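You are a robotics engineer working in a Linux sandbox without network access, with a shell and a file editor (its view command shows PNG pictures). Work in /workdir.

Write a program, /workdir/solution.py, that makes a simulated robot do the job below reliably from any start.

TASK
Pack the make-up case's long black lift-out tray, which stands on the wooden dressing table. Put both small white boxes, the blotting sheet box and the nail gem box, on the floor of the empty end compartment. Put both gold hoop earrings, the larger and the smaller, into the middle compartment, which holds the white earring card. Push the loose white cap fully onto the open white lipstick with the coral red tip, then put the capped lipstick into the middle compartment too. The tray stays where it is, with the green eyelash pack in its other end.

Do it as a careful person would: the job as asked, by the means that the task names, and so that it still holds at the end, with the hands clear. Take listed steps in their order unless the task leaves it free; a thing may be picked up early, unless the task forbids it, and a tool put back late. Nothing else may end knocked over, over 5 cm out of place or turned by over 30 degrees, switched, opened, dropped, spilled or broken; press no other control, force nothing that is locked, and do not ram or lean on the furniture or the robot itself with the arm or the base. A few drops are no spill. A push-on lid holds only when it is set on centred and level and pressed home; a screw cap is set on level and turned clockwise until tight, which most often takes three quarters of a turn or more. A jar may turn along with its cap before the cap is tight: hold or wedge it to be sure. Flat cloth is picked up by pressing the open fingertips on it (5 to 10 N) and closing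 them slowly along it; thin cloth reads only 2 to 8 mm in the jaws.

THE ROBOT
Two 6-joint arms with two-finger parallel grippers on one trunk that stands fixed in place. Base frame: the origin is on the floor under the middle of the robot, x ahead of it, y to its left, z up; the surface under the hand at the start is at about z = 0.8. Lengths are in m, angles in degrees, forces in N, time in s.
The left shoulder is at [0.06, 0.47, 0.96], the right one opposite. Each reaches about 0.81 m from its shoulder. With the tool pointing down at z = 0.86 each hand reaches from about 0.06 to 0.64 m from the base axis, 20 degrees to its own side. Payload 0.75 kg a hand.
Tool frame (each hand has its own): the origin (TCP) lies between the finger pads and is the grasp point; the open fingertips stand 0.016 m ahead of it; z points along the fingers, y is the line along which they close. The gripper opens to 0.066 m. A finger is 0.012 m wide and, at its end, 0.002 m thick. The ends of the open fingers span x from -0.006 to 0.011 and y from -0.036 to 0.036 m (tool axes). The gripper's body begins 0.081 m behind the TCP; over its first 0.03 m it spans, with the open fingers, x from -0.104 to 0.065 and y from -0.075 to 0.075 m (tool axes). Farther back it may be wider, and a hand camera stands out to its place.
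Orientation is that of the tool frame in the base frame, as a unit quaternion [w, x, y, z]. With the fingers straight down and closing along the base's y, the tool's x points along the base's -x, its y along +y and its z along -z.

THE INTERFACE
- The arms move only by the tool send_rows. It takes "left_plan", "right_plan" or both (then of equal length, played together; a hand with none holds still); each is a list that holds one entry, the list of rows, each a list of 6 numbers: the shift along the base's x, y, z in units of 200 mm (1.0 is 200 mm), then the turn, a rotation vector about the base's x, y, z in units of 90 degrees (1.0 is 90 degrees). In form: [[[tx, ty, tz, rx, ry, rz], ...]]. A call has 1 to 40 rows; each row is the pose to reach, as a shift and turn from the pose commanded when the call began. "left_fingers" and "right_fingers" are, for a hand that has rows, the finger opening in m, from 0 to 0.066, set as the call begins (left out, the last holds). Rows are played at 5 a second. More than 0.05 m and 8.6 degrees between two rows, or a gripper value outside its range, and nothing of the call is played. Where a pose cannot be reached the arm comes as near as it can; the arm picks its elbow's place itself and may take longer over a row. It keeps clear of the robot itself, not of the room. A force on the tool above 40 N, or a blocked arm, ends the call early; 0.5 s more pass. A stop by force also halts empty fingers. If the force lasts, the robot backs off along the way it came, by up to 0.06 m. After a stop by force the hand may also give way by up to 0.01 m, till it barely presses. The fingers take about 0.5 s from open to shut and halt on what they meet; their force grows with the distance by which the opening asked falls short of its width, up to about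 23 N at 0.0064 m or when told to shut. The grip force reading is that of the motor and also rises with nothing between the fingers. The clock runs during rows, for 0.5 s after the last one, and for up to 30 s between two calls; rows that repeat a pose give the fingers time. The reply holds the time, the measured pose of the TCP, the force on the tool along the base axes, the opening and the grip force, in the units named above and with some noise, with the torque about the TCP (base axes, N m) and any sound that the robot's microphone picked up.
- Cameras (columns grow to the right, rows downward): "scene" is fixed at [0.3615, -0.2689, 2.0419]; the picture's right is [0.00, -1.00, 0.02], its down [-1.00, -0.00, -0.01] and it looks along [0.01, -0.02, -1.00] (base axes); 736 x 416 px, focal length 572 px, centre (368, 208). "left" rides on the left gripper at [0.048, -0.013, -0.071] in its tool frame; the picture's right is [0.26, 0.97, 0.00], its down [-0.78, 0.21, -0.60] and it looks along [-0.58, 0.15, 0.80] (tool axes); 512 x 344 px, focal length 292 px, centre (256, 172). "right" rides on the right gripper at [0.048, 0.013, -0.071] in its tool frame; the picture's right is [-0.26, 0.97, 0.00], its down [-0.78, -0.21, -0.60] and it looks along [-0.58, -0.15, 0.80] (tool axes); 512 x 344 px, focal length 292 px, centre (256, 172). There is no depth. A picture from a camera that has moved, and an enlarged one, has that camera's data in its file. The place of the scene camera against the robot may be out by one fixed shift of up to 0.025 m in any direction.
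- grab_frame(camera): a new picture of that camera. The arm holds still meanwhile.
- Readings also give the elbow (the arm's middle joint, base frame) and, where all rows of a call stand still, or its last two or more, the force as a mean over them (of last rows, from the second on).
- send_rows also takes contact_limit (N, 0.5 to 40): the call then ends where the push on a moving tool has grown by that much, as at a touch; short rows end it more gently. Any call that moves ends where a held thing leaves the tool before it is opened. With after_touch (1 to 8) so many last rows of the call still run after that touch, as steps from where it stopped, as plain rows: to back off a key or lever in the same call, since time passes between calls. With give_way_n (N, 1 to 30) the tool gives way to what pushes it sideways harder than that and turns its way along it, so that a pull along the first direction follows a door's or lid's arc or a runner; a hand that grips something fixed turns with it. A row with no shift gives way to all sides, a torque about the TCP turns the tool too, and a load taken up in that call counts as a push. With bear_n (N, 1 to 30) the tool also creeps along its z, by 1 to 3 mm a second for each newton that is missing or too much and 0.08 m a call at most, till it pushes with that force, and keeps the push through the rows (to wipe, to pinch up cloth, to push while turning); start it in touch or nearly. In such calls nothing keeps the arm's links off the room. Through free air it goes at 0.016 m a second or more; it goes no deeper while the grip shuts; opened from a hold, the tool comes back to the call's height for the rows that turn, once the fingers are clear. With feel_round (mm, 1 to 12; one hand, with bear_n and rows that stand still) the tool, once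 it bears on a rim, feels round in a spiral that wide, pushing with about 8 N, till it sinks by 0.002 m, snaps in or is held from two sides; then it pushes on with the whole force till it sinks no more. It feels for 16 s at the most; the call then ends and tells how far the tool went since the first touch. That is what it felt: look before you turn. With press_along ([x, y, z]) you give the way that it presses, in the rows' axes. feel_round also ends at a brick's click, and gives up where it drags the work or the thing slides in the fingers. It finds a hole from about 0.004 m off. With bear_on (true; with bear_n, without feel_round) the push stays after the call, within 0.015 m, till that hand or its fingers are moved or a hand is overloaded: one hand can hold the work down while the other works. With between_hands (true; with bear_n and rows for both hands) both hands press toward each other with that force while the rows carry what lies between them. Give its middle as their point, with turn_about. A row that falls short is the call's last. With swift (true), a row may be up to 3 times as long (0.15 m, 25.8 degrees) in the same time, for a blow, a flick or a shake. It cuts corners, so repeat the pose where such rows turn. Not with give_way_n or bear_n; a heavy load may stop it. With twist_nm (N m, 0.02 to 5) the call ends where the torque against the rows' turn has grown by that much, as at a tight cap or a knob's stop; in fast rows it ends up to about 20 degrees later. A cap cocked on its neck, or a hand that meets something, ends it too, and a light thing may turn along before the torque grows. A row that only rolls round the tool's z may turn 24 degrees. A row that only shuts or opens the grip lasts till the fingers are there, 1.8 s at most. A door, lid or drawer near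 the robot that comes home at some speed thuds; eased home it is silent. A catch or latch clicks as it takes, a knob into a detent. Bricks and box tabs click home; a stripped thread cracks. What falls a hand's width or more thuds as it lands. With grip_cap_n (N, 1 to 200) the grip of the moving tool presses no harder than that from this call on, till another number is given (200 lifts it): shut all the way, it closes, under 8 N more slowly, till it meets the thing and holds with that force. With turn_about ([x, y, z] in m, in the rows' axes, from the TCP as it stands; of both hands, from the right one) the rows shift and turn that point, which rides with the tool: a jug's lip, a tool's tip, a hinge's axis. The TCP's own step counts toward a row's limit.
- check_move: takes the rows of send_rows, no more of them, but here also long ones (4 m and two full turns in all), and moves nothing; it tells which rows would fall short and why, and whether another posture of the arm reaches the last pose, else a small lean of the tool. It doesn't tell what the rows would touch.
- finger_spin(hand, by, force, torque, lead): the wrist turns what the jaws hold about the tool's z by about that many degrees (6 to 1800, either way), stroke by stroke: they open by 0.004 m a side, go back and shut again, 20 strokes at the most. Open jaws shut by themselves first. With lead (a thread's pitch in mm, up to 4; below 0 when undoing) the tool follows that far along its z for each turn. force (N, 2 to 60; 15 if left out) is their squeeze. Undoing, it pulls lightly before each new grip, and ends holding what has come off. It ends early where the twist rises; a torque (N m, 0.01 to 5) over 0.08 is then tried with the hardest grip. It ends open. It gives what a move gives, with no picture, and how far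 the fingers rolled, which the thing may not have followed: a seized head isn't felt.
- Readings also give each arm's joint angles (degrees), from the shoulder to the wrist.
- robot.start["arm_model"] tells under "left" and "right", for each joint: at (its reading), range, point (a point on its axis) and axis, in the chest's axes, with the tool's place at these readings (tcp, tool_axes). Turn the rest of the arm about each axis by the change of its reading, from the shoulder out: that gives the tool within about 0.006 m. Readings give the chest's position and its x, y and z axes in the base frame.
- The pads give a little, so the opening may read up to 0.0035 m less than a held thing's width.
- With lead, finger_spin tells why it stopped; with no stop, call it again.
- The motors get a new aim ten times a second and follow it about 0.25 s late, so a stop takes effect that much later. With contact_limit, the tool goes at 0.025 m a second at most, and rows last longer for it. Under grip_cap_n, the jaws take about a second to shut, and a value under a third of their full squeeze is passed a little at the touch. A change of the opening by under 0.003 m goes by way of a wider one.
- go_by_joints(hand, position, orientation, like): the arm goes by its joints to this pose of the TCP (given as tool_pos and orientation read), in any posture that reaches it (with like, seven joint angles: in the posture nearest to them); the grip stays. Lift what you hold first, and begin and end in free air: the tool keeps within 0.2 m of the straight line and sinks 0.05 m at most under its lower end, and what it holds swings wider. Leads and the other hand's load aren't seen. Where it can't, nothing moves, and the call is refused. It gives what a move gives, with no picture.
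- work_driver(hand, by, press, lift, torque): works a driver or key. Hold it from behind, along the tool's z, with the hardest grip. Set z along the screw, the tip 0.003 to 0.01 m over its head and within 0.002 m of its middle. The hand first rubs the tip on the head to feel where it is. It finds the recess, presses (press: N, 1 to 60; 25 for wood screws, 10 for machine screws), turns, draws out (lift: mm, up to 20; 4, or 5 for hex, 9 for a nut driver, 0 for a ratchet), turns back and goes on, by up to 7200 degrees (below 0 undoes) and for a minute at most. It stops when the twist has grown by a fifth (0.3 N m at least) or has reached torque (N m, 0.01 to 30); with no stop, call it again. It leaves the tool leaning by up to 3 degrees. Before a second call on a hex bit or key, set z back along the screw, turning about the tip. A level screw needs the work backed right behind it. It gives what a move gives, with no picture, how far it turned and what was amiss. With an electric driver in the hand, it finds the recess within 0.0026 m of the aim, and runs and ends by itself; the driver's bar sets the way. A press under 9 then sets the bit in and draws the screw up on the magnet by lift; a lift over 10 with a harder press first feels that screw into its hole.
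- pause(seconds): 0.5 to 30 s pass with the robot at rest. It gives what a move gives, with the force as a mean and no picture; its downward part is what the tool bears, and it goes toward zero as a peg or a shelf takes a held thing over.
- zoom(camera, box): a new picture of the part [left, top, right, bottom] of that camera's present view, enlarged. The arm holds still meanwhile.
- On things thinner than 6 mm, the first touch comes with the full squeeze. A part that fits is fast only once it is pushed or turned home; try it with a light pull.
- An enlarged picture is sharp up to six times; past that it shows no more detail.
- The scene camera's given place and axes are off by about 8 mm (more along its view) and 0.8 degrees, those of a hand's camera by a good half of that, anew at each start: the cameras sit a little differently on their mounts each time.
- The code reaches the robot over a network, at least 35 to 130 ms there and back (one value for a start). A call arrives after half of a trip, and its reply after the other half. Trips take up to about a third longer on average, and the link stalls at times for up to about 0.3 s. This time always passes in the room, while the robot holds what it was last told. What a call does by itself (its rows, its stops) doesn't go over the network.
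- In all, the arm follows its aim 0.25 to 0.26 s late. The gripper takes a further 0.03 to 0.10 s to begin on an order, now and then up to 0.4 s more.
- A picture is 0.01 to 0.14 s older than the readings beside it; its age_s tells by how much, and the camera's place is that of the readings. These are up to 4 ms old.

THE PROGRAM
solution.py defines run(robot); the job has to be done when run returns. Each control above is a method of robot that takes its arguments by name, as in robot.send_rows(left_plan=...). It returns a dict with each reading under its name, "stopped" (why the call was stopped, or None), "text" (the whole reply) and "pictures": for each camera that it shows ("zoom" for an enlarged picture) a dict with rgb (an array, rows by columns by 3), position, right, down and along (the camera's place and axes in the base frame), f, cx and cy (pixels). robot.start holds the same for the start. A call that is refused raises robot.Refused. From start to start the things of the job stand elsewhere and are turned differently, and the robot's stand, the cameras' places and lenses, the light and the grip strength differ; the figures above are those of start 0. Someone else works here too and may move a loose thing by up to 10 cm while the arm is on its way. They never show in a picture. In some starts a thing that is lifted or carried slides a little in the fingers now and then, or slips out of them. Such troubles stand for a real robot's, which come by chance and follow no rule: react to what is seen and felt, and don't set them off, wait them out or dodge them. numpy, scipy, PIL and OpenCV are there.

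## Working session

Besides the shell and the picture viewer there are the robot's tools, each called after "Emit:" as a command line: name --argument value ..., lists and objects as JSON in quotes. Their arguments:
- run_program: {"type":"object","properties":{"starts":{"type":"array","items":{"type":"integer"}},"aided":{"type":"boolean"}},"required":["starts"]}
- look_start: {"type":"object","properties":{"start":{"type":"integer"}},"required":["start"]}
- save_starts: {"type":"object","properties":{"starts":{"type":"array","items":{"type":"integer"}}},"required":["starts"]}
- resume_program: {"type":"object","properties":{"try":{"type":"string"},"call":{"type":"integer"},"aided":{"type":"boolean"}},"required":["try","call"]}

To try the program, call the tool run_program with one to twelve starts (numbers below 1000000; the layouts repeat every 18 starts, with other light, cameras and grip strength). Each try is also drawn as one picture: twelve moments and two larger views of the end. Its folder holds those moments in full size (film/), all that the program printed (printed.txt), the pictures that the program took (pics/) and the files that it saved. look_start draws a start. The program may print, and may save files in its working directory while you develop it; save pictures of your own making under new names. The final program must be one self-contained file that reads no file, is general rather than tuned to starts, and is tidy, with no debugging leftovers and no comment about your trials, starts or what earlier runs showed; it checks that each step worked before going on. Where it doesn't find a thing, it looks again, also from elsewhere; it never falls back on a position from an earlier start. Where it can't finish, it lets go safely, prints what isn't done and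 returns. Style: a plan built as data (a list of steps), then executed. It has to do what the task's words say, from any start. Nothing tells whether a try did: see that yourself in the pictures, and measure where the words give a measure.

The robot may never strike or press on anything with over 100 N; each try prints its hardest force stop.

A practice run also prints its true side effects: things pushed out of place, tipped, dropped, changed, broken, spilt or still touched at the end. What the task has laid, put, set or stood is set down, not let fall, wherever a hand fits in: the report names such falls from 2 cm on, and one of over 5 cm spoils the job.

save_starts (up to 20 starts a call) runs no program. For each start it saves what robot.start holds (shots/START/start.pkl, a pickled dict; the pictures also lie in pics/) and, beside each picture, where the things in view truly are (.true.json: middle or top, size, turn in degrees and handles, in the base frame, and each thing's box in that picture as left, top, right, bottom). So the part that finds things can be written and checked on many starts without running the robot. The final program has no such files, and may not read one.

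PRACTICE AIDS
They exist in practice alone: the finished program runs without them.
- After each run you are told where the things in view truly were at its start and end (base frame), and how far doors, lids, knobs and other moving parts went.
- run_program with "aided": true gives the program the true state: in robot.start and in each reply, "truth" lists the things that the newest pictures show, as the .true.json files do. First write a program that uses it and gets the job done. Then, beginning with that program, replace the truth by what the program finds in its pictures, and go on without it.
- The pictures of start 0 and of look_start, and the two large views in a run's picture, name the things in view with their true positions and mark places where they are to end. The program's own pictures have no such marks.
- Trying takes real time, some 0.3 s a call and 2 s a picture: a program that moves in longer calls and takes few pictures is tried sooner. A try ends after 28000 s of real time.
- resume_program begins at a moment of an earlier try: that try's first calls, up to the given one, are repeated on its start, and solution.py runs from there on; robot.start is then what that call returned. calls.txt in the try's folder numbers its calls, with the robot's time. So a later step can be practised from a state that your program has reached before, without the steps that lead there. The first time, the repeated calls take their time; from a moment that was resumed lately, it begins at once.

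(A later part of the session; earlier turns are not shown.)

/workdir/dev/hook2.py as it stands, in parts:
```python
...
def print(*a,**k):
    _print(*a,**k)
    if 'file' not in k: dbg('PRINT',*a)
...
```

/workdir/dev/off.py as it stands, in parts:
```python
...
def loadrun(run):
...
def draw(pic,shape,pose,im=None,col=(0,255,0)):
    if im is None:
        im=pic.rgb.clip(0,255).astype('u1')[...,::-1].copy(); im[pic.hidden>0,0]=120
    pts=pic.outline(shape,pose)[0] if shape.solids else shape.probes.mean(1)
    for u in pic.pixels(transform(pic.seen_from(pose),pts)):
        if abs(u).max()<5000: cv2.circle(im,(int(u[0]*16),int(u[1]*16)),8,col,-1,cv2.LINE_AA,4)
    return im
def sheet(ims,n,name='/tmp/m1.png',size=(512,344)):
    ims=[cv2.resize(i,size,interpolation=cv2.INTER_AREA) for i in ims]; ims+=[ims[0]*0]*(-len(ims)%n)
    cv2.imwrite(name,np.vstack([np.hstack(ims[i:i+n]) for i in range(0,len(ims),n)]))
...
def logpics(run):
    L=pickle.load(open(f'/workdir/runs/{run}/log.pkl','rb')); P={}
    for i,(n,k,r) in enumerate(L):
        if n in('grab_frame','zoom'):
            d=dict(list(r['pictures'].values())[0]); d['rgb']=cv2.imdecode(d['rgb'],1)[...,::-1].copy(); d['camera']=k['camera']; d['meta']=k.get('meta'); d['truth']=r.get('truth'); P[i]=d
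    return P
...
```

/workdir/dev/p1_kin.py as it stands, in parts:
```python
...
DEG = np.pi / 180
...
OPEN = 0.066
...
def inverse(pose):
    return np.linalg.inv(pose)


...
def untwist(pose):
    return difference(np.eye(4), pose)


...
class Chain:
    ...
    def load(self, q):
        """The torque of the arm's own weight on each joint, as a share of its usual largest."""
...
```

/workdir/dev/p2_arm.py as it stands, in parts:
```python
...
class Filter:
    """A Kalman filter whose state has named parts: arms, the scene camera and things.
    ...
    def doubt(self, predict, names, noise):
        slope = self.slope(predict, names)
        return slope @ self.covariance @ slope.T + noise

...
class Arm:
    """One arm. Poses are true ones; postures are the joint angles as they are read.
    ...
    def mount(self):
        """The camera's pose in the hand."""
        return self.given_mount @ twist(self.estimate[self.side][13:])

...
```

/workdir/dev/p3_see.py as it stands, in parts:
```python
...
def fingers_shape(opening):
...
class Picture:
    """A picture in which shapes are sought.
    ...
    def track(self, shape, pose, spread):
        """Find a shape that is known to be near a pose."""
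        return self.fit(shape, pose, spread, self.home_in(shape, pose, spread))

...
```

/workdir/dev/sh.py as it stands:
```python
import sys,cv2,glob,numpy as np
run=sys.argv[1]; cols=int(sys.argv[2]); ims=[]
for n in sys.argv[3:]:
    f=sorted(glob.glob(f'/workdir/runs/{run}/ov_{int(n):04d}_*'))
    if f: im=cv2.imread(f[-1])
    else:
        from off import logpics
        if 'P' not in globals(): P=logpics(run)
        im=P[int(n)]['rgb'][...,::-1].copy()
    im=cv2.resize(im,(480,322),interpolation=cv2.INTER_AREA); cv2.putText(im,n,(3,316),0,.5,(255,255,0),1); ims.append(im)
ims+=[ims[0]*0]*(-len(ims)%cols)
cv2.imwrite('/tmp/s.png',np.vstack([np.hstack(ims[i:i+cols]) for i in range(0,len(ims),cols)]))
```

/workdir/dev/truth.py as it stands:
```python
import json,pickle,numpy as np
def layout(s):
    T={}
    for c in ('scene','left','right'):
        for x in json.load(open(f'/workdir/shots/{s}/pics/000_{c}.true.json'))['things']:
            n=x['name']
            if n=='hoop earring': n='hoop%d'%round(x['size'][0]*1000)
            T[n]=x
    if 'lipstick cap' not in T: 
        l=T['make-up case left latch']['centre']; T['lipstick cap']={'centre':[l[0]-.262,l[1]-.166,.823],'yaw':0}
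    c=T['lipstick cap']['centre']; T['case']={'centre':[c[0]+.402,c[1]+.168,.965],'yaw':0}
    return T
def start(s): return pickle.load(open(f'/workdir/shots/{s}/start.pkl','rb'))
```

```bash
cd /workdir/runs; cut -c1-200 014_start6/debug.txt | head -50
```

```text
[0 0] find_tray
[0 0] survey
[9 8]   obs scene tray OK 0.98/1.00 moved [ 0.   0.1 -0.9] at [330.9 -75.7 800. ] err [  4.9 -25.7  -0.8] tyaw 76.0 yaw 75.7
[9 8] search first box
[9 8]   sightings first box scene [('1.00/1.00', 326.0, 166.0, 801.0), ('1.00/1.00', 396.0, 277.0, 798.0), ('1.00/1.00', 326.0, 166.0, 802.0), ('0.98/1.00', 396.0, 278.0, 795.0)]
[11 17]   sightings earring card left [('0.68/0.68', 286.0, -44.0, 804.0), ('0.49/0.45', 301.0, -42.0, 806.0), ('0.37/0.85', 282.0, -61.0, 808.0), ('0.17/0.74', 318.0, -42.0, 802.0)]
[13 20]   sightings earring card left [('0.81/0.52', 297.0, -40.0, 794.0), ('0.38/0.61', 301.0, -44.0, 809.0), ('0.34/0.79', 288.0, -59.0, 808.0), ('0.24/0.58', 270.0, -152.0, 801.0)]
[13 20]   obs left earring card OK 0.80/0.50 moved [  3.6  -0.8 -14.3] at [306.  -40.8 803. ] err [7.  2.2 0.5] tyaw 90.0 yaw 0.7
[15 23]   obs left earring card OK 0.83/0.74 moved [ -1.4 -14.6 -11.7] at [293.2 -56.6 803. ] err [ -5.8 -13.6   0.5] tyaw 90.0 yaw -0.0
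[17 28]   obs left earring card NO 0.65/0.72 moved [0. 0. 0.] at [293.2 -56.6 803. ] err [ -5.8 -13.6   0.5] tyaw 90.0 yaw -0.0
[19 30]   obs left earring card NO 0.56/0.58 moved [-0.  0.  0.] at [293.2 -56.6 803. ] err [ -5.8 -13.6   0.5] tyaw 90.0 yaw -0.0
[21 35]   obs left earring card OK 1.00/0.64 moved [ 4.4 -2.3 -0.4] at [302.3 -40.2 803. ] err [3.3 2.8 0.5] tyaw 90.0 yaw -0.0
[23 37]   obs left earring card OK 0.82/0.59 moved [-1.5 -0.2 -1.3] at [283.2 -54.  803. ] err [-15.8 -11.    0.5] tyaw 90.0 yaw -1.0
[25 41]   obs left earring card NO 0.42/0.86 moved [0. 0. 0.] at [283.2 -54.  803. ] err [-15.8 -11.    0.5] tyaw 90.0 yaw -1.0
[27 43]   obs left earring card OK 0.85/0.87 moved [  4.6 -17.1   2.3] at [350.6 -32.8 803. ] err [51.6 10.2  0.5] tyaw 90.0 yaw 4.8
[29 46]   obs left earring card NO 0.56/0.86 moved [ 0.  0. -0.] at [350.6 -32.8 803. ] err [51.6 10.2  0.5] tyaw 90.0 yaw 4.8
[31 48]   obs left earring card NO 0.66/0.81 moved [0. 0. 0.] at [350.6 -32.8 803. ] err [51.6 10.2  0.5] tyaw 90.0 yaw 4.8
[33 51]   obs left earring card OK 0.86/0.85 moved [-0.1 -7.1  1.5] at [361.9 -26.1 803. ] err [62.9 16.9  0.5] tyaw 90.0 yaw 4.7
[35 54]   obs left earring card OK 0.86/0.90 moved [ 4.2 -4.2  0. ] at [387.1 -18.3 803. ] err [88.1 24.7  0.5] tyaw 90.0 yaw 10.3
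[37 57]   obs left earring card NO 0.75/0.76 moved [-0. -0. -0.] at [387.1 -18.3 803. ] err [88.1 24.7  0.5] tyaw 90.0 yaw 10.3
[39 59]   obs left earring card OK 0.77/0.68 moved [ 2.9  5.4 -1.5] at [350.4 -29.9 803. ] err [51.4 13.1  0.5] tyaw 90.0 yaw 7.1
[39 59] calibrate_fingers left 
[39 59] TROUBLE in calibrate_fingers the fingers can't be made out
[41 61]   obs left earring card NO 0.32/0.80 moved [0. 0. 0.] at [350.4 -29.9 803. ] err [51.4 13.1  0.5] tyaw 90.0 yaw 7.1
[41 61]   sightings earring card left [('0.85/0.78', 362.0, -25.0, 792.0), ('0.54/0.74', 337.0, -122.0, 814.0), ('0.42/0.76', 350.0, -38.0, 811.0), ('0.56/0.36', 291.0, -108.0, 803.0)]
[41 61]   obs left earring card OK 0.68/0.82 moved [-7.1  0.8 -0.7] at [355.5 -24.9 803. ] err [56.5 18.1  0.5] tyaw 90.0 yaw 5.5
[43 64]   obs left earring card NO 0.49/0.88 moved [0. 0. 0.] at [355.5 -24.9 803. ] err [56.5 18.1  0.5] tyaw 90.0 yaw 5.5
[43 64]   sightings earring card left [('0.80/0.88', 351.0, -34.0, 801.0), ('0.41/0.88', 372.0, -32.0, 801.0), ('0.36/1.00', 352.0, -74.0, 797.0), ('0.31/0.90', 340.0, -42.0, 813.0)]
[45 66]   obs left earring card NO 0.45/0.89 moved [-0.  0. -0.] at [355.5 -24.9 803. ] err [56.5 18.1  0.5] tyaw 90.0 yaw 5.5
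[45 66]   sightings earring card left [('0.91/0.89', 356.0, -34.0, 797.0), ('0.55/0.90', 341.0, -35.0, 799.0), ('0.36/0.90', 350.0, -11.0, 802.0), ('0.36/0.85', 350.0, -48.0, 799.0)]
[45 66]   obs left earring card OK 0.90/0.89 moved [-3.3  2.2 -0.6] at [352.7 -32.1 803. ] err [53.7 10.9  0.5] tyaw 90.0 yaw 6.7
[48 74]   obs left earring card OK 0.92/0.90 moved [ 0.2  2.3 -0.5] at [349.7 -35.  803. ] err [50.7  8.   0.5] tyaw 90.0 yaw 6.3
[50 76]   obs left earring card OK 0.86/0.94 moved [-1.2  0.2 -0.2] at [357.  -30.8 803. ] err [58.  12.2  0.5] tyaw 90.0 yaw 6.8
[52 80]   obs left earring card OK 0.84/0.79 moved [-1.4  2.2 -0.5] at [342.1 -34.3 803. ] err [43.1  8.7  0.5] tyaw 90.0 yaw 5.2
[54 83]   obs left earring card OK 0.76/0.95 moved [-0.9  1.1 -0.5] at [335.3 -34.2 803. ] err [36.3  8.8  0.5] tyaw 90.0 yaw 4.3
[56 87]   obs left earring card OK 0.84/0.91 moved [ 0.1  0.3 -0.7] at [335.3 -33.9 803. ] err [36.3  9.1  0.5] tyaw 90.0 yaw 4.5
[58 89]   obs left earring card OK 0.90/0.93 moved [ 0.1  0.4 -0.2] at [338.8 -32.4 803. ] err [39.8 10.6  0.5] tyaw 90.0 yaw 4.6
[58 89] calibrate_fingers left 
[58 89] TROUBLE in calibrate_fingers the fingers can't be made out
[62 98]   obs right earring card OK 0.88/1.00 moved [-19.6   2.5 -54.5] at [338.5 -32.3 803. ] err [39.5 10.7  0.5] tyaw 90.0 yaw 4.4
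[64 103]   obs right earring card OK 0.87/0.95 moved [-22.5 -18.4  17.3] at [337.4 -33.1 803. ] err [38.4  9.9  0.5] tyaw 90.0 yaw 4.3
[66 106]   obs right earring card NO 0.34/0.95 moved [ 0. -0. -0.] at [337.4 -33.1 803. ] err [38.4  9.9  0.5] tyaw 90.0 yaw 4.3
[68 108]   obs right earring card OK 0.87/0.96 moved [10.1  7.3  3.5] at [336.1 -34.  803. ] err [37.1  9.   0.5] tyaw 90.0 yaw 4.2
[71 116]   obs right earring card NO 0.53/0.90 moved [-0.  0.  0.] at [336.1 -34.  803. ] err [37.1  9.   0.5] tyaw 90.0 yaw 4.2
[73 118]   obs right earring card NO 0.66/0.80 moved [0. 0. 0.] at [336.1 -34.  803. ] err [37.1  9.   0.5] tyaw 90.0 yaw 4.2
[75 121]   obs right earring card NO 0.64/0.85 moved [-0. -0.  0.] at [336.1 -34.  803. ] err [37.1  9.   0.5] tyaw 90.0 yaw 4.2
[77 123]   obs right earring card NO 0.43/0.90 moved [-0. -0.  0.] at [336.1 -34.  803. ] err [37.1  9.   0.5] tyaw 90.0 yaw 4.2
[79 126]   obs right earring card NO 0.65/0.87 moved [-0.  0.  0.] at [336.1 -34.  803. ] err [37.1  9.   0.5] tyaw 90.0 yaw 4.2
[81 128]   obs right earring card NO 0.66/0.83 moved [-0.  0.  0.] at [336.1 -34.  803. ] err [37.1  9.   0.5] tyaw 90.0 yaw 4.2
[83 129]   obs right earring card NO 0.69/0.85 moved [0. 0. 0.] at [336.1 -34.  803. ] err [37.1  9.   0.5] tyaw 90.0 yaw 4.2
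```

```bash
cd /workdir/dev; python sh.py 014_start6 3 11 13 15 17 19 21 23 25 27 && echo ok
```

```text
ok
```

View /tmp/s.png

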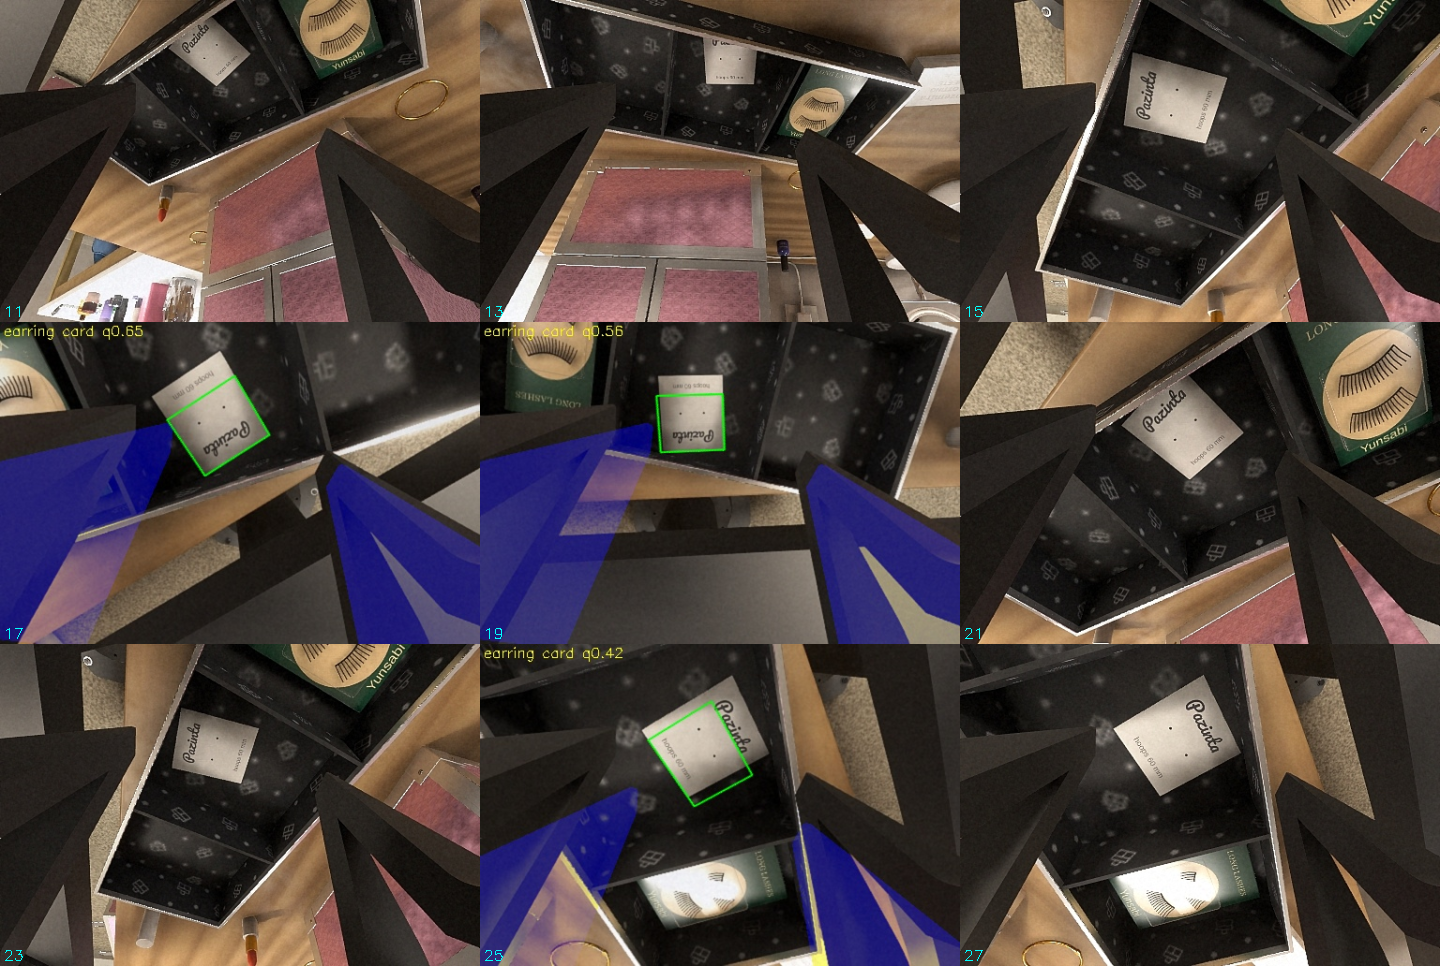

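```bash
cd /workdir/runs; grep -h 'obs.*earring card' 014_start2/debug.txt 014_start4/debug.txt 014_start8/debug.txt 013_start1/debug.txt | awk '{print $7 $8}' | tr '\n' ' '; echo; grep -v 'obs.*earring card' 014_start2/debug.txt | grep -v 'obs.*tray' | cut -c1-230 | sed -n '3,42p'
```

```text
OK1.00/1.00 OK1.00/0.83 OK1.00/0.76 OK1.00/0.82 OK0.98/0.79 OK0.86/0.82 OK1.00/0.90 OK1.00/0.90 OK1.00/0.82 OK1.00/1.00 OK1.00/0.98 OK0.99/1.00 OK0.99/1.00 OK0.99/1.00 OK0.99/1.00 OK0.99/1.00 OK1.00/1.00 OK1.00/1.00 OK1.00/1.00 OK1.00/0.98 OK1.00/1.00 OK1.00/1.00 OK1.00/1.00 OK1.00/1.00 OK1.00/1.00 OK1.00/1.00 OK1.00/1.00 OK1.00/1.00 OK1.00/1.00 OK1.00/1.00 OK1.00/1.00 OK1.00/1.00 OK1.00/1.00 OK1.00/1.00 OK1.00/1.00 OK1.00/1.00 OK1.00/1.00 OK1.00/1.00 OK1.00/1.00 OK1.00/1.00 OK1.00/1.00 OK1.00/1.00 OK1.00/1.00 OK0.99/0.99 OK1.00/1.00 OK1.00/1.00 OK1.00/1.00 OK1.00/1.00 OK1.00/1.00 OK1.00/1.00 OK1.00/1.00 OK1.00/1.00 OK1.00/1.00 OK1.00/1.00 OK1.00/1.00 OK1.00/1.00 OK1.00/1.00 OK1.00/0.99 OK1.00/0.99 OK1.00/1.00 OK1.00/1.00 OK1.00/1.00 OK1.00/1.00 OK1.00/1.00 OK1.00/0.64 OK0.89/0.87 OK0.82/0.87 OK1.00/0.86 OK0.76/0.88 OK1.00/0.83 OK1.00/0.95 OK1.00/0.85 OK1.00/0.79 OK1.00/0.89 OK1.00/0.98 OK1.00/0.99 OK1.00/0.98 OK1.00/1.00 OK1.00/1.00 OK1.00/1.00 OK1.00/0.84 OK1.00/1.00 OK0.96/1.00 OK1.00/1.00 OK1.00/1.00 OK0.99/1.00 OK0.94/1.00 OK0.90/0.99 OK1.00/1.00 OK0.93/1.00 OK1.00/1.00 OK1.00/1.00 OK1.00/1.00 OK1.00/1.00 OK1.00/1.00 OK1.00/1.00 OK1.00/0.91 OK1.00/0.88 OK1.00/1.00 OK1.00/1.00 OK1.00/1.00 OK1.00/1.00 OK1.00/1.00 OK1.00/1.00 
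[9 8] search first box
[9 8]   sightings first box scene [('1.00/1.00', 298.0, 364.0, 810.0), ('1.00/1.00', 297.0, 364.0, 810.0), ('0.94/1.00', 452.0, 315.0, 796.0), ('0.64/0.97', 329.0, 32.0, 798.0)]
[11 18]   sightings earring card left [('1.00/1.00', 340.0, 48.0, 799.0), ('0.58/1.00', 325.0, 45.0, 792.0), ('0.45/0.95', 339.0, 34.0, 801.0), ('0.20/0.77', 356.0, 41.0, 800.0)]
[27 45] calibrate_fingers left 
[30 55]   sightings first box left [('0.96/1.00', 302.0, 342.0, 800.0), ('0.42/1.00', 304.0, 368.0, 800.0), ('0.38/0.94', 299.0, 321.0, 803.0), ('0.24/1.00', 253.0, 414.0, 800.0)]
[30 55]   obs left first box OK 0.96/1.00 moved [-0.   0.  -0.1] at [302.4 342.7 800. ] err [ 8.4 -0.3  0. ] tyaw 87.0 yaw 86.5
[30 55] search second box
[30 55]   sightings second box scene [('0.94/1.00', 460.0, 295.0, 791.0), ('0.65/1.00', 338.0, 14.0, 790.0), ('0.65/1.00', 338.0, 14.0, 789.0), ('0.63/0.98', 338.0, 12.0, 794.0)]
[32 60]   sightings second box left [('0.79/1.00', 458.0, 287.0, 801.0), ('0.31/1.00', 573.0, 289.0, 800.0), ('0.23/1.00', 482.0, 324.0, 801.0), ('0.12/1.00', 579.0, 348.0, 799.0)]
[32 60]   obs left second box OK 0.79/1.00 moved [ 0.2 -0.3  0.1] at [458.5 287.  800. ] err [ 9.5 -0.   0. ] tyaw -118.0 yaw 61.8
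[32 60] search first hoop
[32 60]   sightings first hoop scene [('1.27/1.00', 539.0, -313.0, 830.0), ('0.87/1.00', 492.0, 175.0, 791.0)]
[49 81] calibrate_fingers right 
[49 81] TROUBLE in calibrate_fingers the fingers can't be made out
[53 90]   sightings first hoop left [('1.02/1.00', 489.0, 164.0, 799.0)]
[53 90]   obs left first hoop OK 1.05/1.00 moved [-0.5  0.1 -0. ] at [488.8 164.2 800. ] err [ 8.8 -4.8 -1.3] tyaw -111.0 yaw -0.0
[53 90] search second hoop
[53 90]   sightings second hoop scene [('1.27/1.00', 534.0, -316.0, 829.0), ('0.87/1.00', 489.0, 172.0, 789.0)]
[71 115] calibrate_fingers right 
[71 115] TROUBLE in calibrate_fingers the fingers can't be made out
[74 121]   sightings second hoop left [('0.61/0.28', 549.0, 300.0, 801.0)]
[92 143] calibrate_fingers right 
[92 143] TROUBLE in calibrate_fingers the fingers can't be made out
[95 150]   sightings second hoop left []
[97 152]   sightings second hoop left []
[99 155]   sightings second hoop left []
[101 157]   sightings second hoop left []
[119 181] calibrate_fingers right 
[119 181] TROUBLE in calibrate_fingers the fingers can't be made out
[135 203] calibrate_fingers right 
[137 209]   sightings second hoop right []
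[139 211]   sightings second hoop right []
[141 214]   sightings second hoop right [('0.09/1.00', 156.0, -669.0, 800.0)]
[143 216]   sightings second hoop right []
[145 219]   sightings second hoop right []
[147 224]   sightings second hoop right []
[149 227]   sightings second hoop right []
[151 229]   sightings second hoop right []
[151 229] TROUBLE in search the second hoop can't be found
[151 229] cpu 36.450080002
```

```bash
cd /workdir/runs; sed -n '/=== STEP put the second box/,$p' 014_start4/debug.txt | grep -v sightings | cut -c1-200 | head -48
```

```text
[128 224] === STEP put the second box into the end compartment
[128 224] search second box
[130 227]   obs left second box OK 0.87/1.00 moved [-0.3 -0.2  0.2] at [250.4 350.4 800. ] err [-4.6  1.4  0. ] tyaw 119.0 yaw 119.2
[130 227]   in second box False [-418.1  -43.7    0. ] -159.6
[130 227]   choose second box None
[130 227]   in second box False [-418.1  -43.7    0. ] -159.6
[130 227] put_in_tray second box 
[130 227]   choose second box ('left', 'lean 15', array([-37.89,  17.35, 124.28,   7.31,  52.46,  17.76]))
[130 227] pick_up second box 
[132 230]   obs left second box OK 1.00/1.00 moved [-0.1  0.2  0.1] at [249.9 350.5 800. ] err [-5.1  1.5  0. ] tyaw 119.0 yaw 119.2
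[134 231]   obs left second box OK 1.00/0.93 moved [-0.1 -0.1 -0.2] at [250.1 350.5 800. ] err [-4.9  1.5  0. ] tyaw 119.0 yaw 119.2
[135 232]     fingers 0.066 -> 0.066 z 850.4
[139 237]     lower [-0.6  0.8  0.5] [ 0.2  0.2 -0.1] z 809.5 F [1.8, -3.0, 6.7]
[140 239]     fingers 0 -> 0.0476 z 808.9
[142 241]   held second box 0.87/0.63 slid [-0.9  0.4  2.4] [ 0.7 -1.9 -0.2] open 0.0476 | nominal err [-4.8  1.   0.5] tyaw 119.0 yaw -61.1 tilt 0 vs 0
[145 247]   held second box 0.84/0.61 slid [-1.1 -1.7  6.9] [-3.  12.8 -4.9] open 0.0476 | nominal err [-5.5  3.3  9.3] tyaw -82.0 yaw 98.8 tilt 1 vs 0
[146 249]     settle [-0.8  0.1  0.7] [ 0.   0.2 -0.1] z 872.6 F [1.2, -3.3, 6.2]
[152 257]     lower [ 0.7 -1.8 10. ] [-0.7 -0.3 -0.1] z 821.0 F [3.1, -6.6, 15.2]
[152 257] let_go left
[153 258]     fingers 0.054 -> 0.0536 z 810.7
[155 261]     fingers 0.066 -> 0.0656 z 896.8
[155 261] search second box
[159 269]   obs right second box OK 0.92/1.00 moved [-0.2  0.2 -0.1] at [346.5 -54.3 803. ] err [-6.5  2.7 -1. ] tyaw -81.0 yaw 99.3
[159 269]   in second box False [ -3.3 -10.3   3. ] -179.5
[159 269]   choose second box None
[159 269]   in second box True [ -3.3 -10.3   3. ] -179.5
[159 269] put_in_tray second box 
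[159 269]   choose second box None
[159 269] pick_up second box 
[159 269] TROUBLE in pick_up no hand can take the second box to its place
[159 269] TROUBLE in put_in_tray no hand can take the second box to its place
[159 269] PRINT While trying to put the second box into the end compartment: no hand can take the second box to its place.
[159 269] recover
[159 269] search second box
[161 271]   obs right second box OK 0.95/1.00 moved [-0.2  0.1 -0. ] at [346.8 -54.3 803. ] err [-6.2  2.7 -1. ] tyaw -81.0 yaw 99.1
[161 271]   in second box False [-3.3 -9.6  3. ] -179.6
[161 271]   choose second box None
[161 271]   in second box True [-3.3 -9.6  3. ] -179.6
[161 271] put_in_tray second box 
[161 271]   choose second box None
[161 271] pick_up second box 
[161 271] TROUBLE in pick_up no hand can take the second box to its place
[161 271] TROUBLE in put_in_tray no hand can take the second box to its place
[161 271] PRINT While trying to put the second box into the end compartment: no hand can take the second box to its place.
[161 271] recover
[161 271] search second box
[163 272]   obs right second box OK 0.93/1.00 moved [-0.  0. -0.] at [346.6 -54.1 803. ] err [-6.4  2.9 -1. ] tyaw -81.0 yaw 99.2
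[163 272]   in second box False [-3.6 -9.5  3. ] -179.5
```

```bash
cd /workdir/dev; cat > t_f3.py <<'EOF'
from off import *
run=sys.argv[1]; side=sys.argv[2]; lo,hi=int(sys.argv[3]),int(sys.argv[4])
P=logpics(run); D=[P[i] for i in sorted(P) if lo<=i<=hi and P[i]['camera']==side]
R,_,_=loadrun(run); est=Filter(); a=Arm(R,side,est)
br=dict(D[0],rgb=np.max([d['rgb'] for d in D],0)); pic=Picture(side,br,a.mount)
N=np.diag(np.r_[[.0001]*3,[.1*DEG]*3]**2); pr=lambda: inverse(a.mount()); sh=fingers_shape(OPEN)
ims=[D[0]['rgb'][...,::-1].copy(),D[3]['rgb'][...,::-1].copy(),draw(pic,sh,np.eye(4))]
for i in range(3):
    s=pic.track(sh,np.eye(4),np.linalg.cholesky(est.doubt(pr,[side],N))); print(s.matched,s.in_view,untwist(s.pose)*[1e3,1e3,1e3,57,57,57]); ims.append(draw(pic,sh,s.pose))
sheet(ims,3,'/tmp/s.png',(480,322))
EOF
python t_f3.py 014_start2 right 33 49 && echo ok
```

```text
0.5855263157894737 1.0 [-3.61 -1.94  1.16  0.12 -0.21  0.06]
0.5855263157894737 1.0 [-3.61 -1.94  1.17  0.12 -0.2   0.06]
0.5855263157894737 1.0 [-3.62 -1.94  1.17  0.13 -0.21  0.06]
ok
```

View /tmp/s.png

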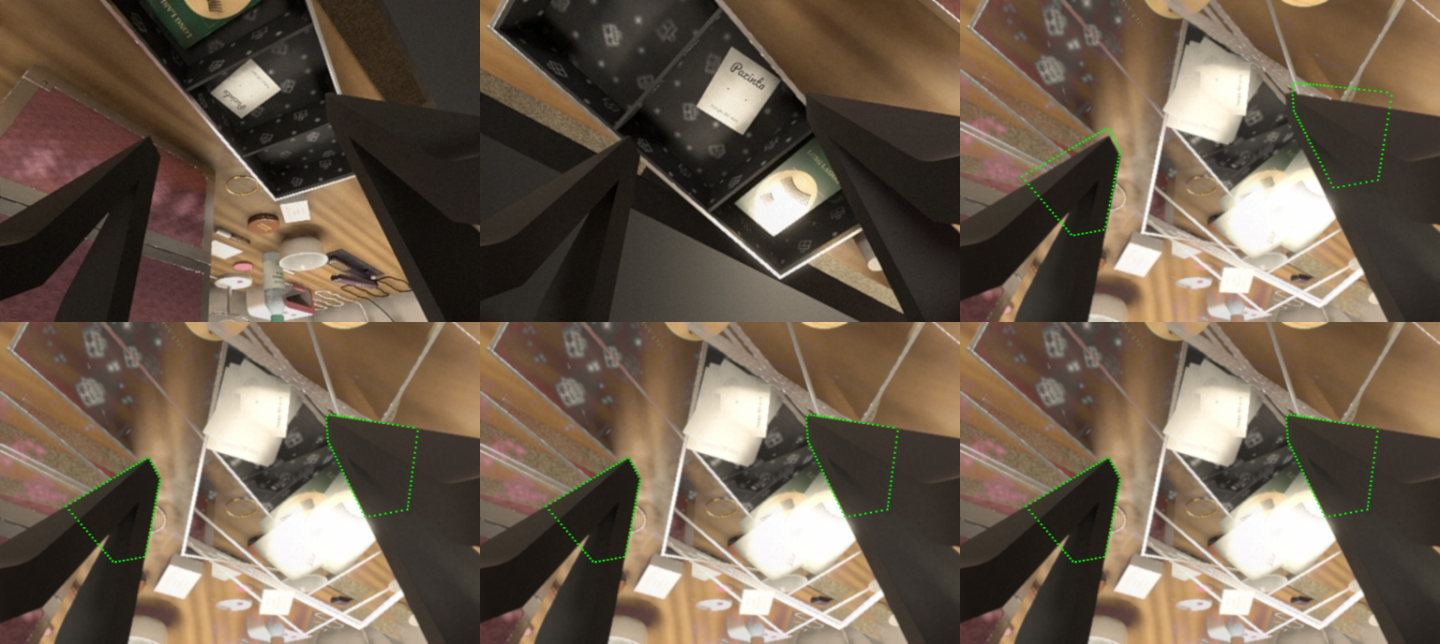

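```bash
cd /workdir/runs; sed -n '/=== STEP put the first hoop/,$p' 014_start8/debug.txt | grep -v sightings | grep -E 'NO|held|sleeve|press|SOUND|lower|settle|TROUBLE|choose|STOP|obs.*lipstick' | cut -c1-190
```

```text
[176 264]   choose first hoop ('left', 'lean 30', array([-40.11,  65.44,  43.31,  -3.7 ,  41.39,   7.01]))
[178 267]   obs left first hoop NO 0.64/0.28 moved [-0.  0.  0.] at [584.6  52.9 800. ] err [ 5.6 -5.1 -1.3] tyaw -17.0 yaw -0.0
[178 267] TROUBLE in pick_up the first hoop isn't seen where it was
[178 267] TROUBLE in put_in_tray the first hoop isn't seen where it was
[180 269]   choose first hoop ('left', 'lean 30', array([-40.1 ,  65.55,  43.11,  -3.69,  41.49,   7.01]))
[188 279]     lower [ 0.2 -1.5  3.3] [-0.5  0.2  0.1] z 802.8 F [-13.1, 11.2, 9.4]
[191 282]   held first hoop 0.99/0.68 slid [5.3 0.3 0.5] [ 0.6  2.3 -1.2] open 0.0027 | nominal err [11.  -9.4 -0.2] tyaw -1.0 yaw -45.1 tilt 2 vs 0
[193 287]   held first hoop 0.92/0.68 slid [ 5.  -0.5 -0.9] [ 1.3  5.  -1.5] open 0.0027 | nominal err [  6.  -12.2  -0.3] tyaw -45.0 yaw -90.4 tilt 4 vs 1
[194 291]     settle [ 0.5 -1.   0.9] [-0.3  0.   0.2] z 872.5 F [2.9, -3.3, 5.1]
[200 298]     lower [-0.6 -0.2  0.1] [-0.1  0.2  0.1] z 810.7 F [-0.2, -0.1, 5.8]
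[208 310]   choose second hoop ('right', 'lean 0', array([  6.47,  26.76, 109.63,  -0.  ,  43.61,   6.47]))
[216 320]     lower [0.9 0.6 3.4] [ 0.2 -0.5 -0. ] z 800.4 F [6.3, -0.7, 18.1]
[219 323]   held second hoop 0.97/0.53 slid [ 0.8  0.8 -0.7] [ 1.2 -0.   0.2] open 0.0027 | nominal err [-0.3 -4.3  0.1] tyaw -105.0 yaw 0.0 tilt 0 vs 1
[221 326]   held second hoop 0.98/0.52 slid [ 0.7  0.8 -0.8] [ 1.7 -0.2 -0. ] open 0.0027 | nominal err [ 4.3 -3.8 -1.7] tyaw -60.0 yaw 44.3 tilt 0 vs 1
[222 327]     settle [-0.4  1.3  1.6] [ 0.5 -0.2  0.2] z 869.7 F [3.7, 3.1, 4.9]
[228 334]     lower [0.3 0.1 0.4] [ 0.2 -0.   0.1] z 807.5 F [-8.5, -9.9, 2.7]
[235 344]   obs right lipstick OK 1.06/1.00 moved [ 0. -0. -0.] at [ 466.1 -475.6  800. ] err [-0.9 -6.6  0.5] tyaw -149.0 yaw -0.0
[237 346]   choose cap ('right', 'lean 0', array([ 24.09,  15.25, 120.59,   0.  ,  44.16,  -5.91]))
[246 356]     lower [ 0.1  0.3 -0.7] [-0.  -0.   0.2] z 823.3 F [2.6, -0.2, 5.9]
[250 361]   obs right lipstick OK 0.95/1.00 moved [ 0.1  0.3 -0.1] at [ 465.2 -475.   800. ] err [-1.8 -6.   0.5] tyaw -149.0 yaw -0.0
[251 361]   held cap 0.97/0.48 slid [ 0.4 -0.2  0.6] [ 0.  -0.5  0. ] open 0.0201 | nominal err [-1.1 -5.1  0.4] tyaw -120.0 yaw 0.1 tilt 0 vs 0
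[254 364]   held cap 0.96/0.48 slid [ 0.  -0.1 -0. ] [-0.2  0.1  0. ] open 0.0201 | nominal err [-1.4 -6.3  0. ] tyaw -120.0 yaw -0.1 tilt 0 vs 0
[255 364]   obs right lipstick NO 0.33/0.65 moved [0. 0. 0.] at [ 465.2 -475.   800. ] err [-1.8 -6.   0.5] tyaw -149.0 yaw -0.0
[264 376]     lower [-1.   0.1 -0.1] [ 0.3  0.1 -0.2] z 823.0 F [2.6, 2.6, 7.2]
[269 384]   obs right lipstick OK 1.06/1.00 moved [-0.1  0.1 -0. ] at [ 465.2 -475.3  800. ] err [-1.8 -6.3  0.5] tyaw -149.0 yaw -0.0
[271 386]   choose cap ('right', 'lean 0', array([ 24.35,  14.91, 121.06,   0.  ,  44.03,  -5.65]))
[280 395]     lower [-1.  -0.4 -0.7] [ 0.1  0.2 -0.2] z 823.3 F [1.0, 1.2, 6.7]
[284 400]   obs right lipstick OK 0.94/1.00 moved [ 0.   0.3 -0.1] at [ 464.9 -474.9  800. ] err [-2.1 -5.9  0.5] tyaw -149.0 yaw -0.0
[285 400]   held cap 0.97/0.46 slid [ 0.6 -0.2  0.9] [ 0.5 -0.7  0. ] open 0.0201 | nominal err [-1.8 -5.1  0.6] tyaw -120.0 yaw 0.1 tilt 1 vs 0
[288 404]   held cap 1.00/0.46 slid [-0.1 -0.   0.1] [-0.2  0.2 -0. ] open 0.0201 | nominal err [-2.1 -5.9 -0.7] tyaw -120.0 yaw -0.1 tilt 1 vs 0
[289 404]   obs right lipstick OK 0.59/0.65 moved [ 0.  -0.1 -0.1] at [ 464.7 -475.   800. ] err [-2.3 -6.   0.5] tyaw -149.0 yaw -0.0
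[290 405]     settle [ 0.  -0.4 -1.1] [ 0.5  0.1 -0.3] z 897.7 F [-0.4, 0.1, 4.3]
[295 411]     lower [0.7 1.1 1.8] [ 0.  -0.2 -0. ] z 851.1 F [2.1, -0.9, 9.0]
[296 415]     press 0 [ 464.5 -473.4  850.7] F [1.5, -0.2, 8.7]
[298 416]   sleeve [1.  0.7 0.6 0.6 0.6 0.6 0.6 0.6 0.6 0.6 0.6] fast False
[300 419]     lower [ 0.8 -0.3  1.8] [ 0.  -0.2 -0. ] z 851.1 F [4.5, -0.7, 9.3]
[301 422] SOUND heard: snap
[301 422]     press 12 [ 464.1 -474.6  849.3] F [-6.1, -0.4, 6.9]
[303 424]   sleeve [0.6 0.6 0.6 0.7 0.7 0.7 0.7 0.7 0.7 0.7 0.7] fast True
[305 426]     lower [0.2 0.5 0.2] [-0.1 -0.2  0.1] z 849.5 F [-4.6, 0.4, 3.8]
[310 432]   obs right lipstick OK 0.98/1.00 moved [-0.2  0.   0. ] at [ 464.  -474.8  800. ] err [-3.  -5.8  3.6] tyaw -150.0 yaw -0.0
[312 434]   obs right lipstick OK 0.99/1.00 moved [-0.1  0.1  0. ] at [ 463.5 -474.4  800. ] err [-3.5 -5.4  3.6] tyaw -150.0 yaw 0.0
[312 434]   choose lipstick ('right', 'lean 0', array([-0.62, 31.24, 93.2 ,  0.  , 55.56, -0.62]))
[314 436]   obs right lipstick OK 0.91/1.00 moved [-0.4 -0.4  0.1] at [ 463.2 -474.7  800. ] err [-3.8 -5.7  3.6] tyaw -150.0 yaw 0.0
[316 438]   obs right lipstick OK 0.91/1.00 moved [0.1 0.1 0. ] at [ 463.5 -474.6  800. ] err [-3.5 -5.6  3.6] tyaw -150.0 yaw 0.0
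[322 445]     lower [0.5 0.4 0.6] [ 0.2  0.1 -0.5] z 836.6 F [4.3, 0.7, 5.8]
[325 448]   held lipstick 0.89/0.46 slid [1.6 0.7 0.8] [-1.7  7.5  0.2] open 0.0201 | nominal err [-4.2 -5.7  3.3] tyaw -150.0 yaw -0.5 tilt 0 vs 0
[327 452]   held lipstick 0.79/0.34 slid [-2.  -0.1  0.2] [ 0.5 -1.1 -0. ] open 0.0201 | nominal err [ 2.  -3.9  3.3] tyaw -135.0 yaw 14.3 tilt 1 vs 0
[330 458]     settle [-1.2 -0.4 -0.6] [ 0.1  0.4 -0.1] z 898.2 F [9.3, 12.0, -2.9]
[336 465]     lower [0.8 0.1 0.5] [-0.1 -0.3  0.2] z 838.3 F [3.2, 3.3, 6.4]
[341 472]   obs right lipstick OK 1.06/1.00 moved [-0.4  0.4  0. ] at [367.5 -81.  803. ] err [ 3.5 -3.   3.6] tyaw -135.0 yaw 0.0
```

```bash
cd /workdir/dev; python sh.py 014_start8 3 178 191 250 255 289 298 303 327 341 && echo ok
```

```text
ok
```

View /tmp/s.png

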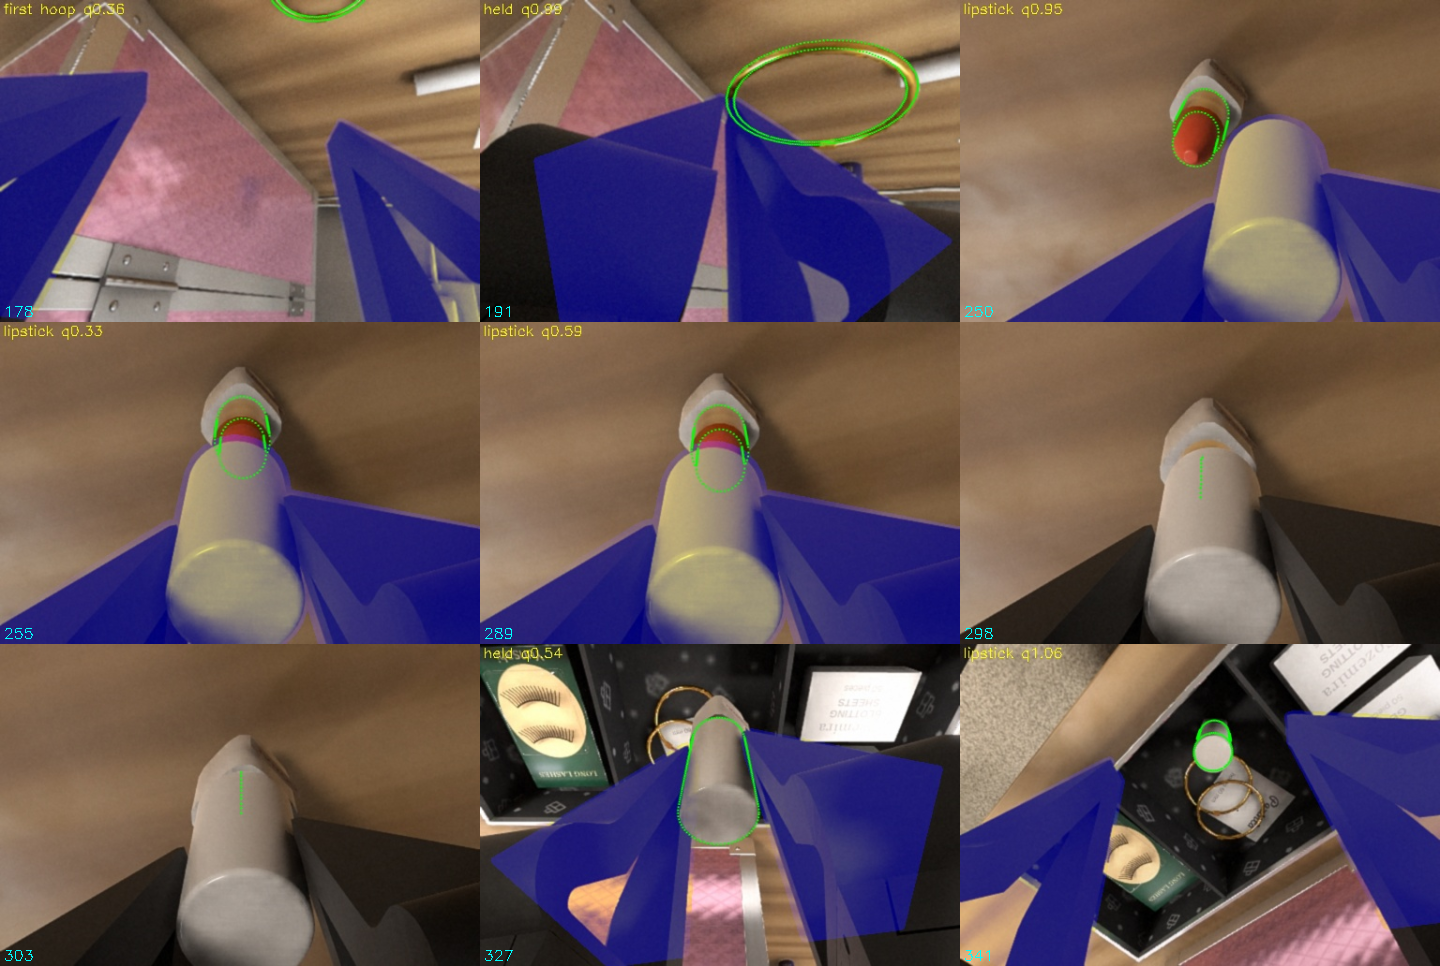

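```bash
cd /workdir/dev; cat fake.py t_plan1.py; python - <<'EOF'
import pickle
L=pickle.load(open('../runs/014_start8/log.pkl','rb'))
print(L[301][2]['text']); print([k for k in L[301][2]])
EOF
```

```text
"""crude kinematic stand-in robot for smoke tests (no pictures of its own)"""
import pickle,json,numpy as np
from scipy.spatial.transform import Rotation as R
class Fake:
    class Refused(Exception): pass
    def __init__(s,n):
        s.start=pickle.load(open(f'/workdir/shots/{n}/start.pkl','rb')); s.start['truth']=sum([json.load(open(f'/workdir/shots/{n}/pics/000_{c}.true.json'))['things'] for c in('scene','left','right')],[]); s.r=dict(s.start); s.t=0
    def send_rows(s,**k):
        for h in('left','right'):
            if h+'_plan' in k:
                rows=np.array(k[h+'_plan'][0]); d=np.diff(np.r_[np.zeros((1,6)),rows],axis=0); assert len(rows)<=40 and np.linalg.norm(d[:,:3],axis=1).max()<.25 and np.linalg.norm(d[:,3:],axis=1).max()<8.6/90
                s.r=dict(s.r); s.r[h+'_tool_pos']=list(np.array(s.r[h+'_tool_pos'])+rows[-1,:3]*.2); s.t+=len(rows)*.2+.6; s.r['time']=s.t
                s.r[h+'_orientation']=list(np.roll((R.from_rotvec(rows[-1,3:]*np.pi/2)*R.from_quat(np.roll(s.r[h+'_orientation'],-1))).as_quat(),1))
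        return s.r
    def grab_frame(s,camera): return dict(stopped=None,pictures=s.start['pictures'])
    def zoom(s,camera,box): return dict(stopped=None,pictures={'zoom':s.start['pictures'][camera]})
from off import *
exec(open('/workdir/dev/p5_job.py').read())
from truth import *
def mk(s):
    T=layout(s)
    class R: start=globals()['start'](s)
    j=Job(R); j.tray.assume(tpose(T['lift-out tray']),.001); j.card.assume(tpose(T.get('earring card',T['lift-out tray']),FLOOR),.001); j.case=tpose(T['case'])@shift(z=.2275)
    if 'false eyelash pack' in T and (inverse(j.tray.pose())@tpose(T['false eyelash pack']))[0,3]<0: print('FLIP')
    for n,t in zip(j.things,['blotting sheet box','nail gem box','hoop60','hoop62','lipstick cap','lipstick']): j.things[n].assume(tpose(T[t]),.001)
    for a in j.arms: a.calibrated=True
    return j
def fmt(c): return '%s%2.0f'%(c[0].side[0],lean_of(c[2])/DEG) if c else '---'
if __name__=='__main__':
  for s in range(18):
    j=mk(s); t0=time.time(); o=[]; far=np.sign(j.tray.pose()[0,1])
    for n,a in (('first box',far*.012),('second box',-far*.0193)):
        b=j.things[n]; c=j.choose(b,j.tray,shift(END,a,.003)@BOTH_WAYS); o.append(fmt(c))
        if c is None:
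            G=products(shift(*grid([-0.006, 0.006], [-0.01, 0.01], [FLOOR_LEVEL])), BOTH_WAYS); o.append('via '+fmt(j.choose(b,j.tray,G)))
            for g in G[::2]: b.assume(j.tray.pose()@g,.001); o.append(fmt(j.choose(b,j.tray,shift(END,a,.003)@BOTH_WAYS)))
        b.assume(j.tray.pose()@shift(END,far*.042,.003) if n=='first box' else j.tray.pose()@shift(END,a,.003),.001)
    for n in ('first hoop','second hoop'): o.append(fmt(j.choose(j.things[n],j.tray,products(shift(*grid([-0.012, 0.012], [-.024,0,0.024], [.008])),YAWS))))
    l=j.things['lipstick']; o.append(fmt(j.choose(j.things['cap'],l,shift(z=BASE_HEIGHT)@YAWS))); j.things['cap'].foot=None; l.shape=CAPPED_SHAPE
    o.append(fmt(j.choose(l,j.tray,products(shift([-.024,0,.024],-.038,.003),YAWS))))
    print(s,'tray',j.tray.place()[:2],'%.0f'%(yaw_of(j.tray.pose())/DEG),' | '.join(o),'%.1fs'%(time.time()-t0))
time: 422.2
left_tool_pos: [0.0923, 0.2093, 1.0474]
left_orientation: [0.014, 0.531, 0.846, 0.035]
left_contact_force: [0.3, -1.6, 0.4]
left_moment: [0.0, 0.02, 0.0]
left_opening: 0.0656
left_finger_force: 0.1
left_joint angles: [85.6, -16.7, 0.0, 110.1, -3.6, 88.9, 21.5]
left_elbow: [0.0581, 0.499, 1.264]
right_tool_pos: [0.4695, -0.469, 0.8652]
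right_orientation: [0.002, -0.003, 1.0, -0.009]
right_contact_force: [-6.1, -0.4, 6.9]
right_moment: [0.05, -0.36, -0.01]
right_opening: 0.0201
right_finger_force: 20.4
right_joint angles: [0.7, 19.1, 0.0, 103.0, -1.2, 57.8, 0.8]
right_elbow: [0.214, -0.4679, 1.2241]
right joints allow a turn about the tool's z of: [170.0, -170.0]
chest position: [-0.0002, 0.0001, 0.96]
chest axes: [[1.0, 0.0, 0.0002], [0.0, 1.0, -0.0002], [-0.0002, 0.0002, 1.0]]
heard: snap
['stopped', 'text', 'time', 'left_tool_pos', 'left_orientation', 'left_contact_force', 'left_moment', 'left_opening', 'left_finger_force', 'left_joint angles', 'left_elbow', 'right_tool_pos', 'right_orientation', 'right_contact_force', 'right_moment', 'right_opening', 'right_finger_force', 'right_joint angles', 'right_elbow', "right joints allow a turn about the tool's z of", 'chest position', 'chest axes', 'heard', 'truth', 'pictures']
```

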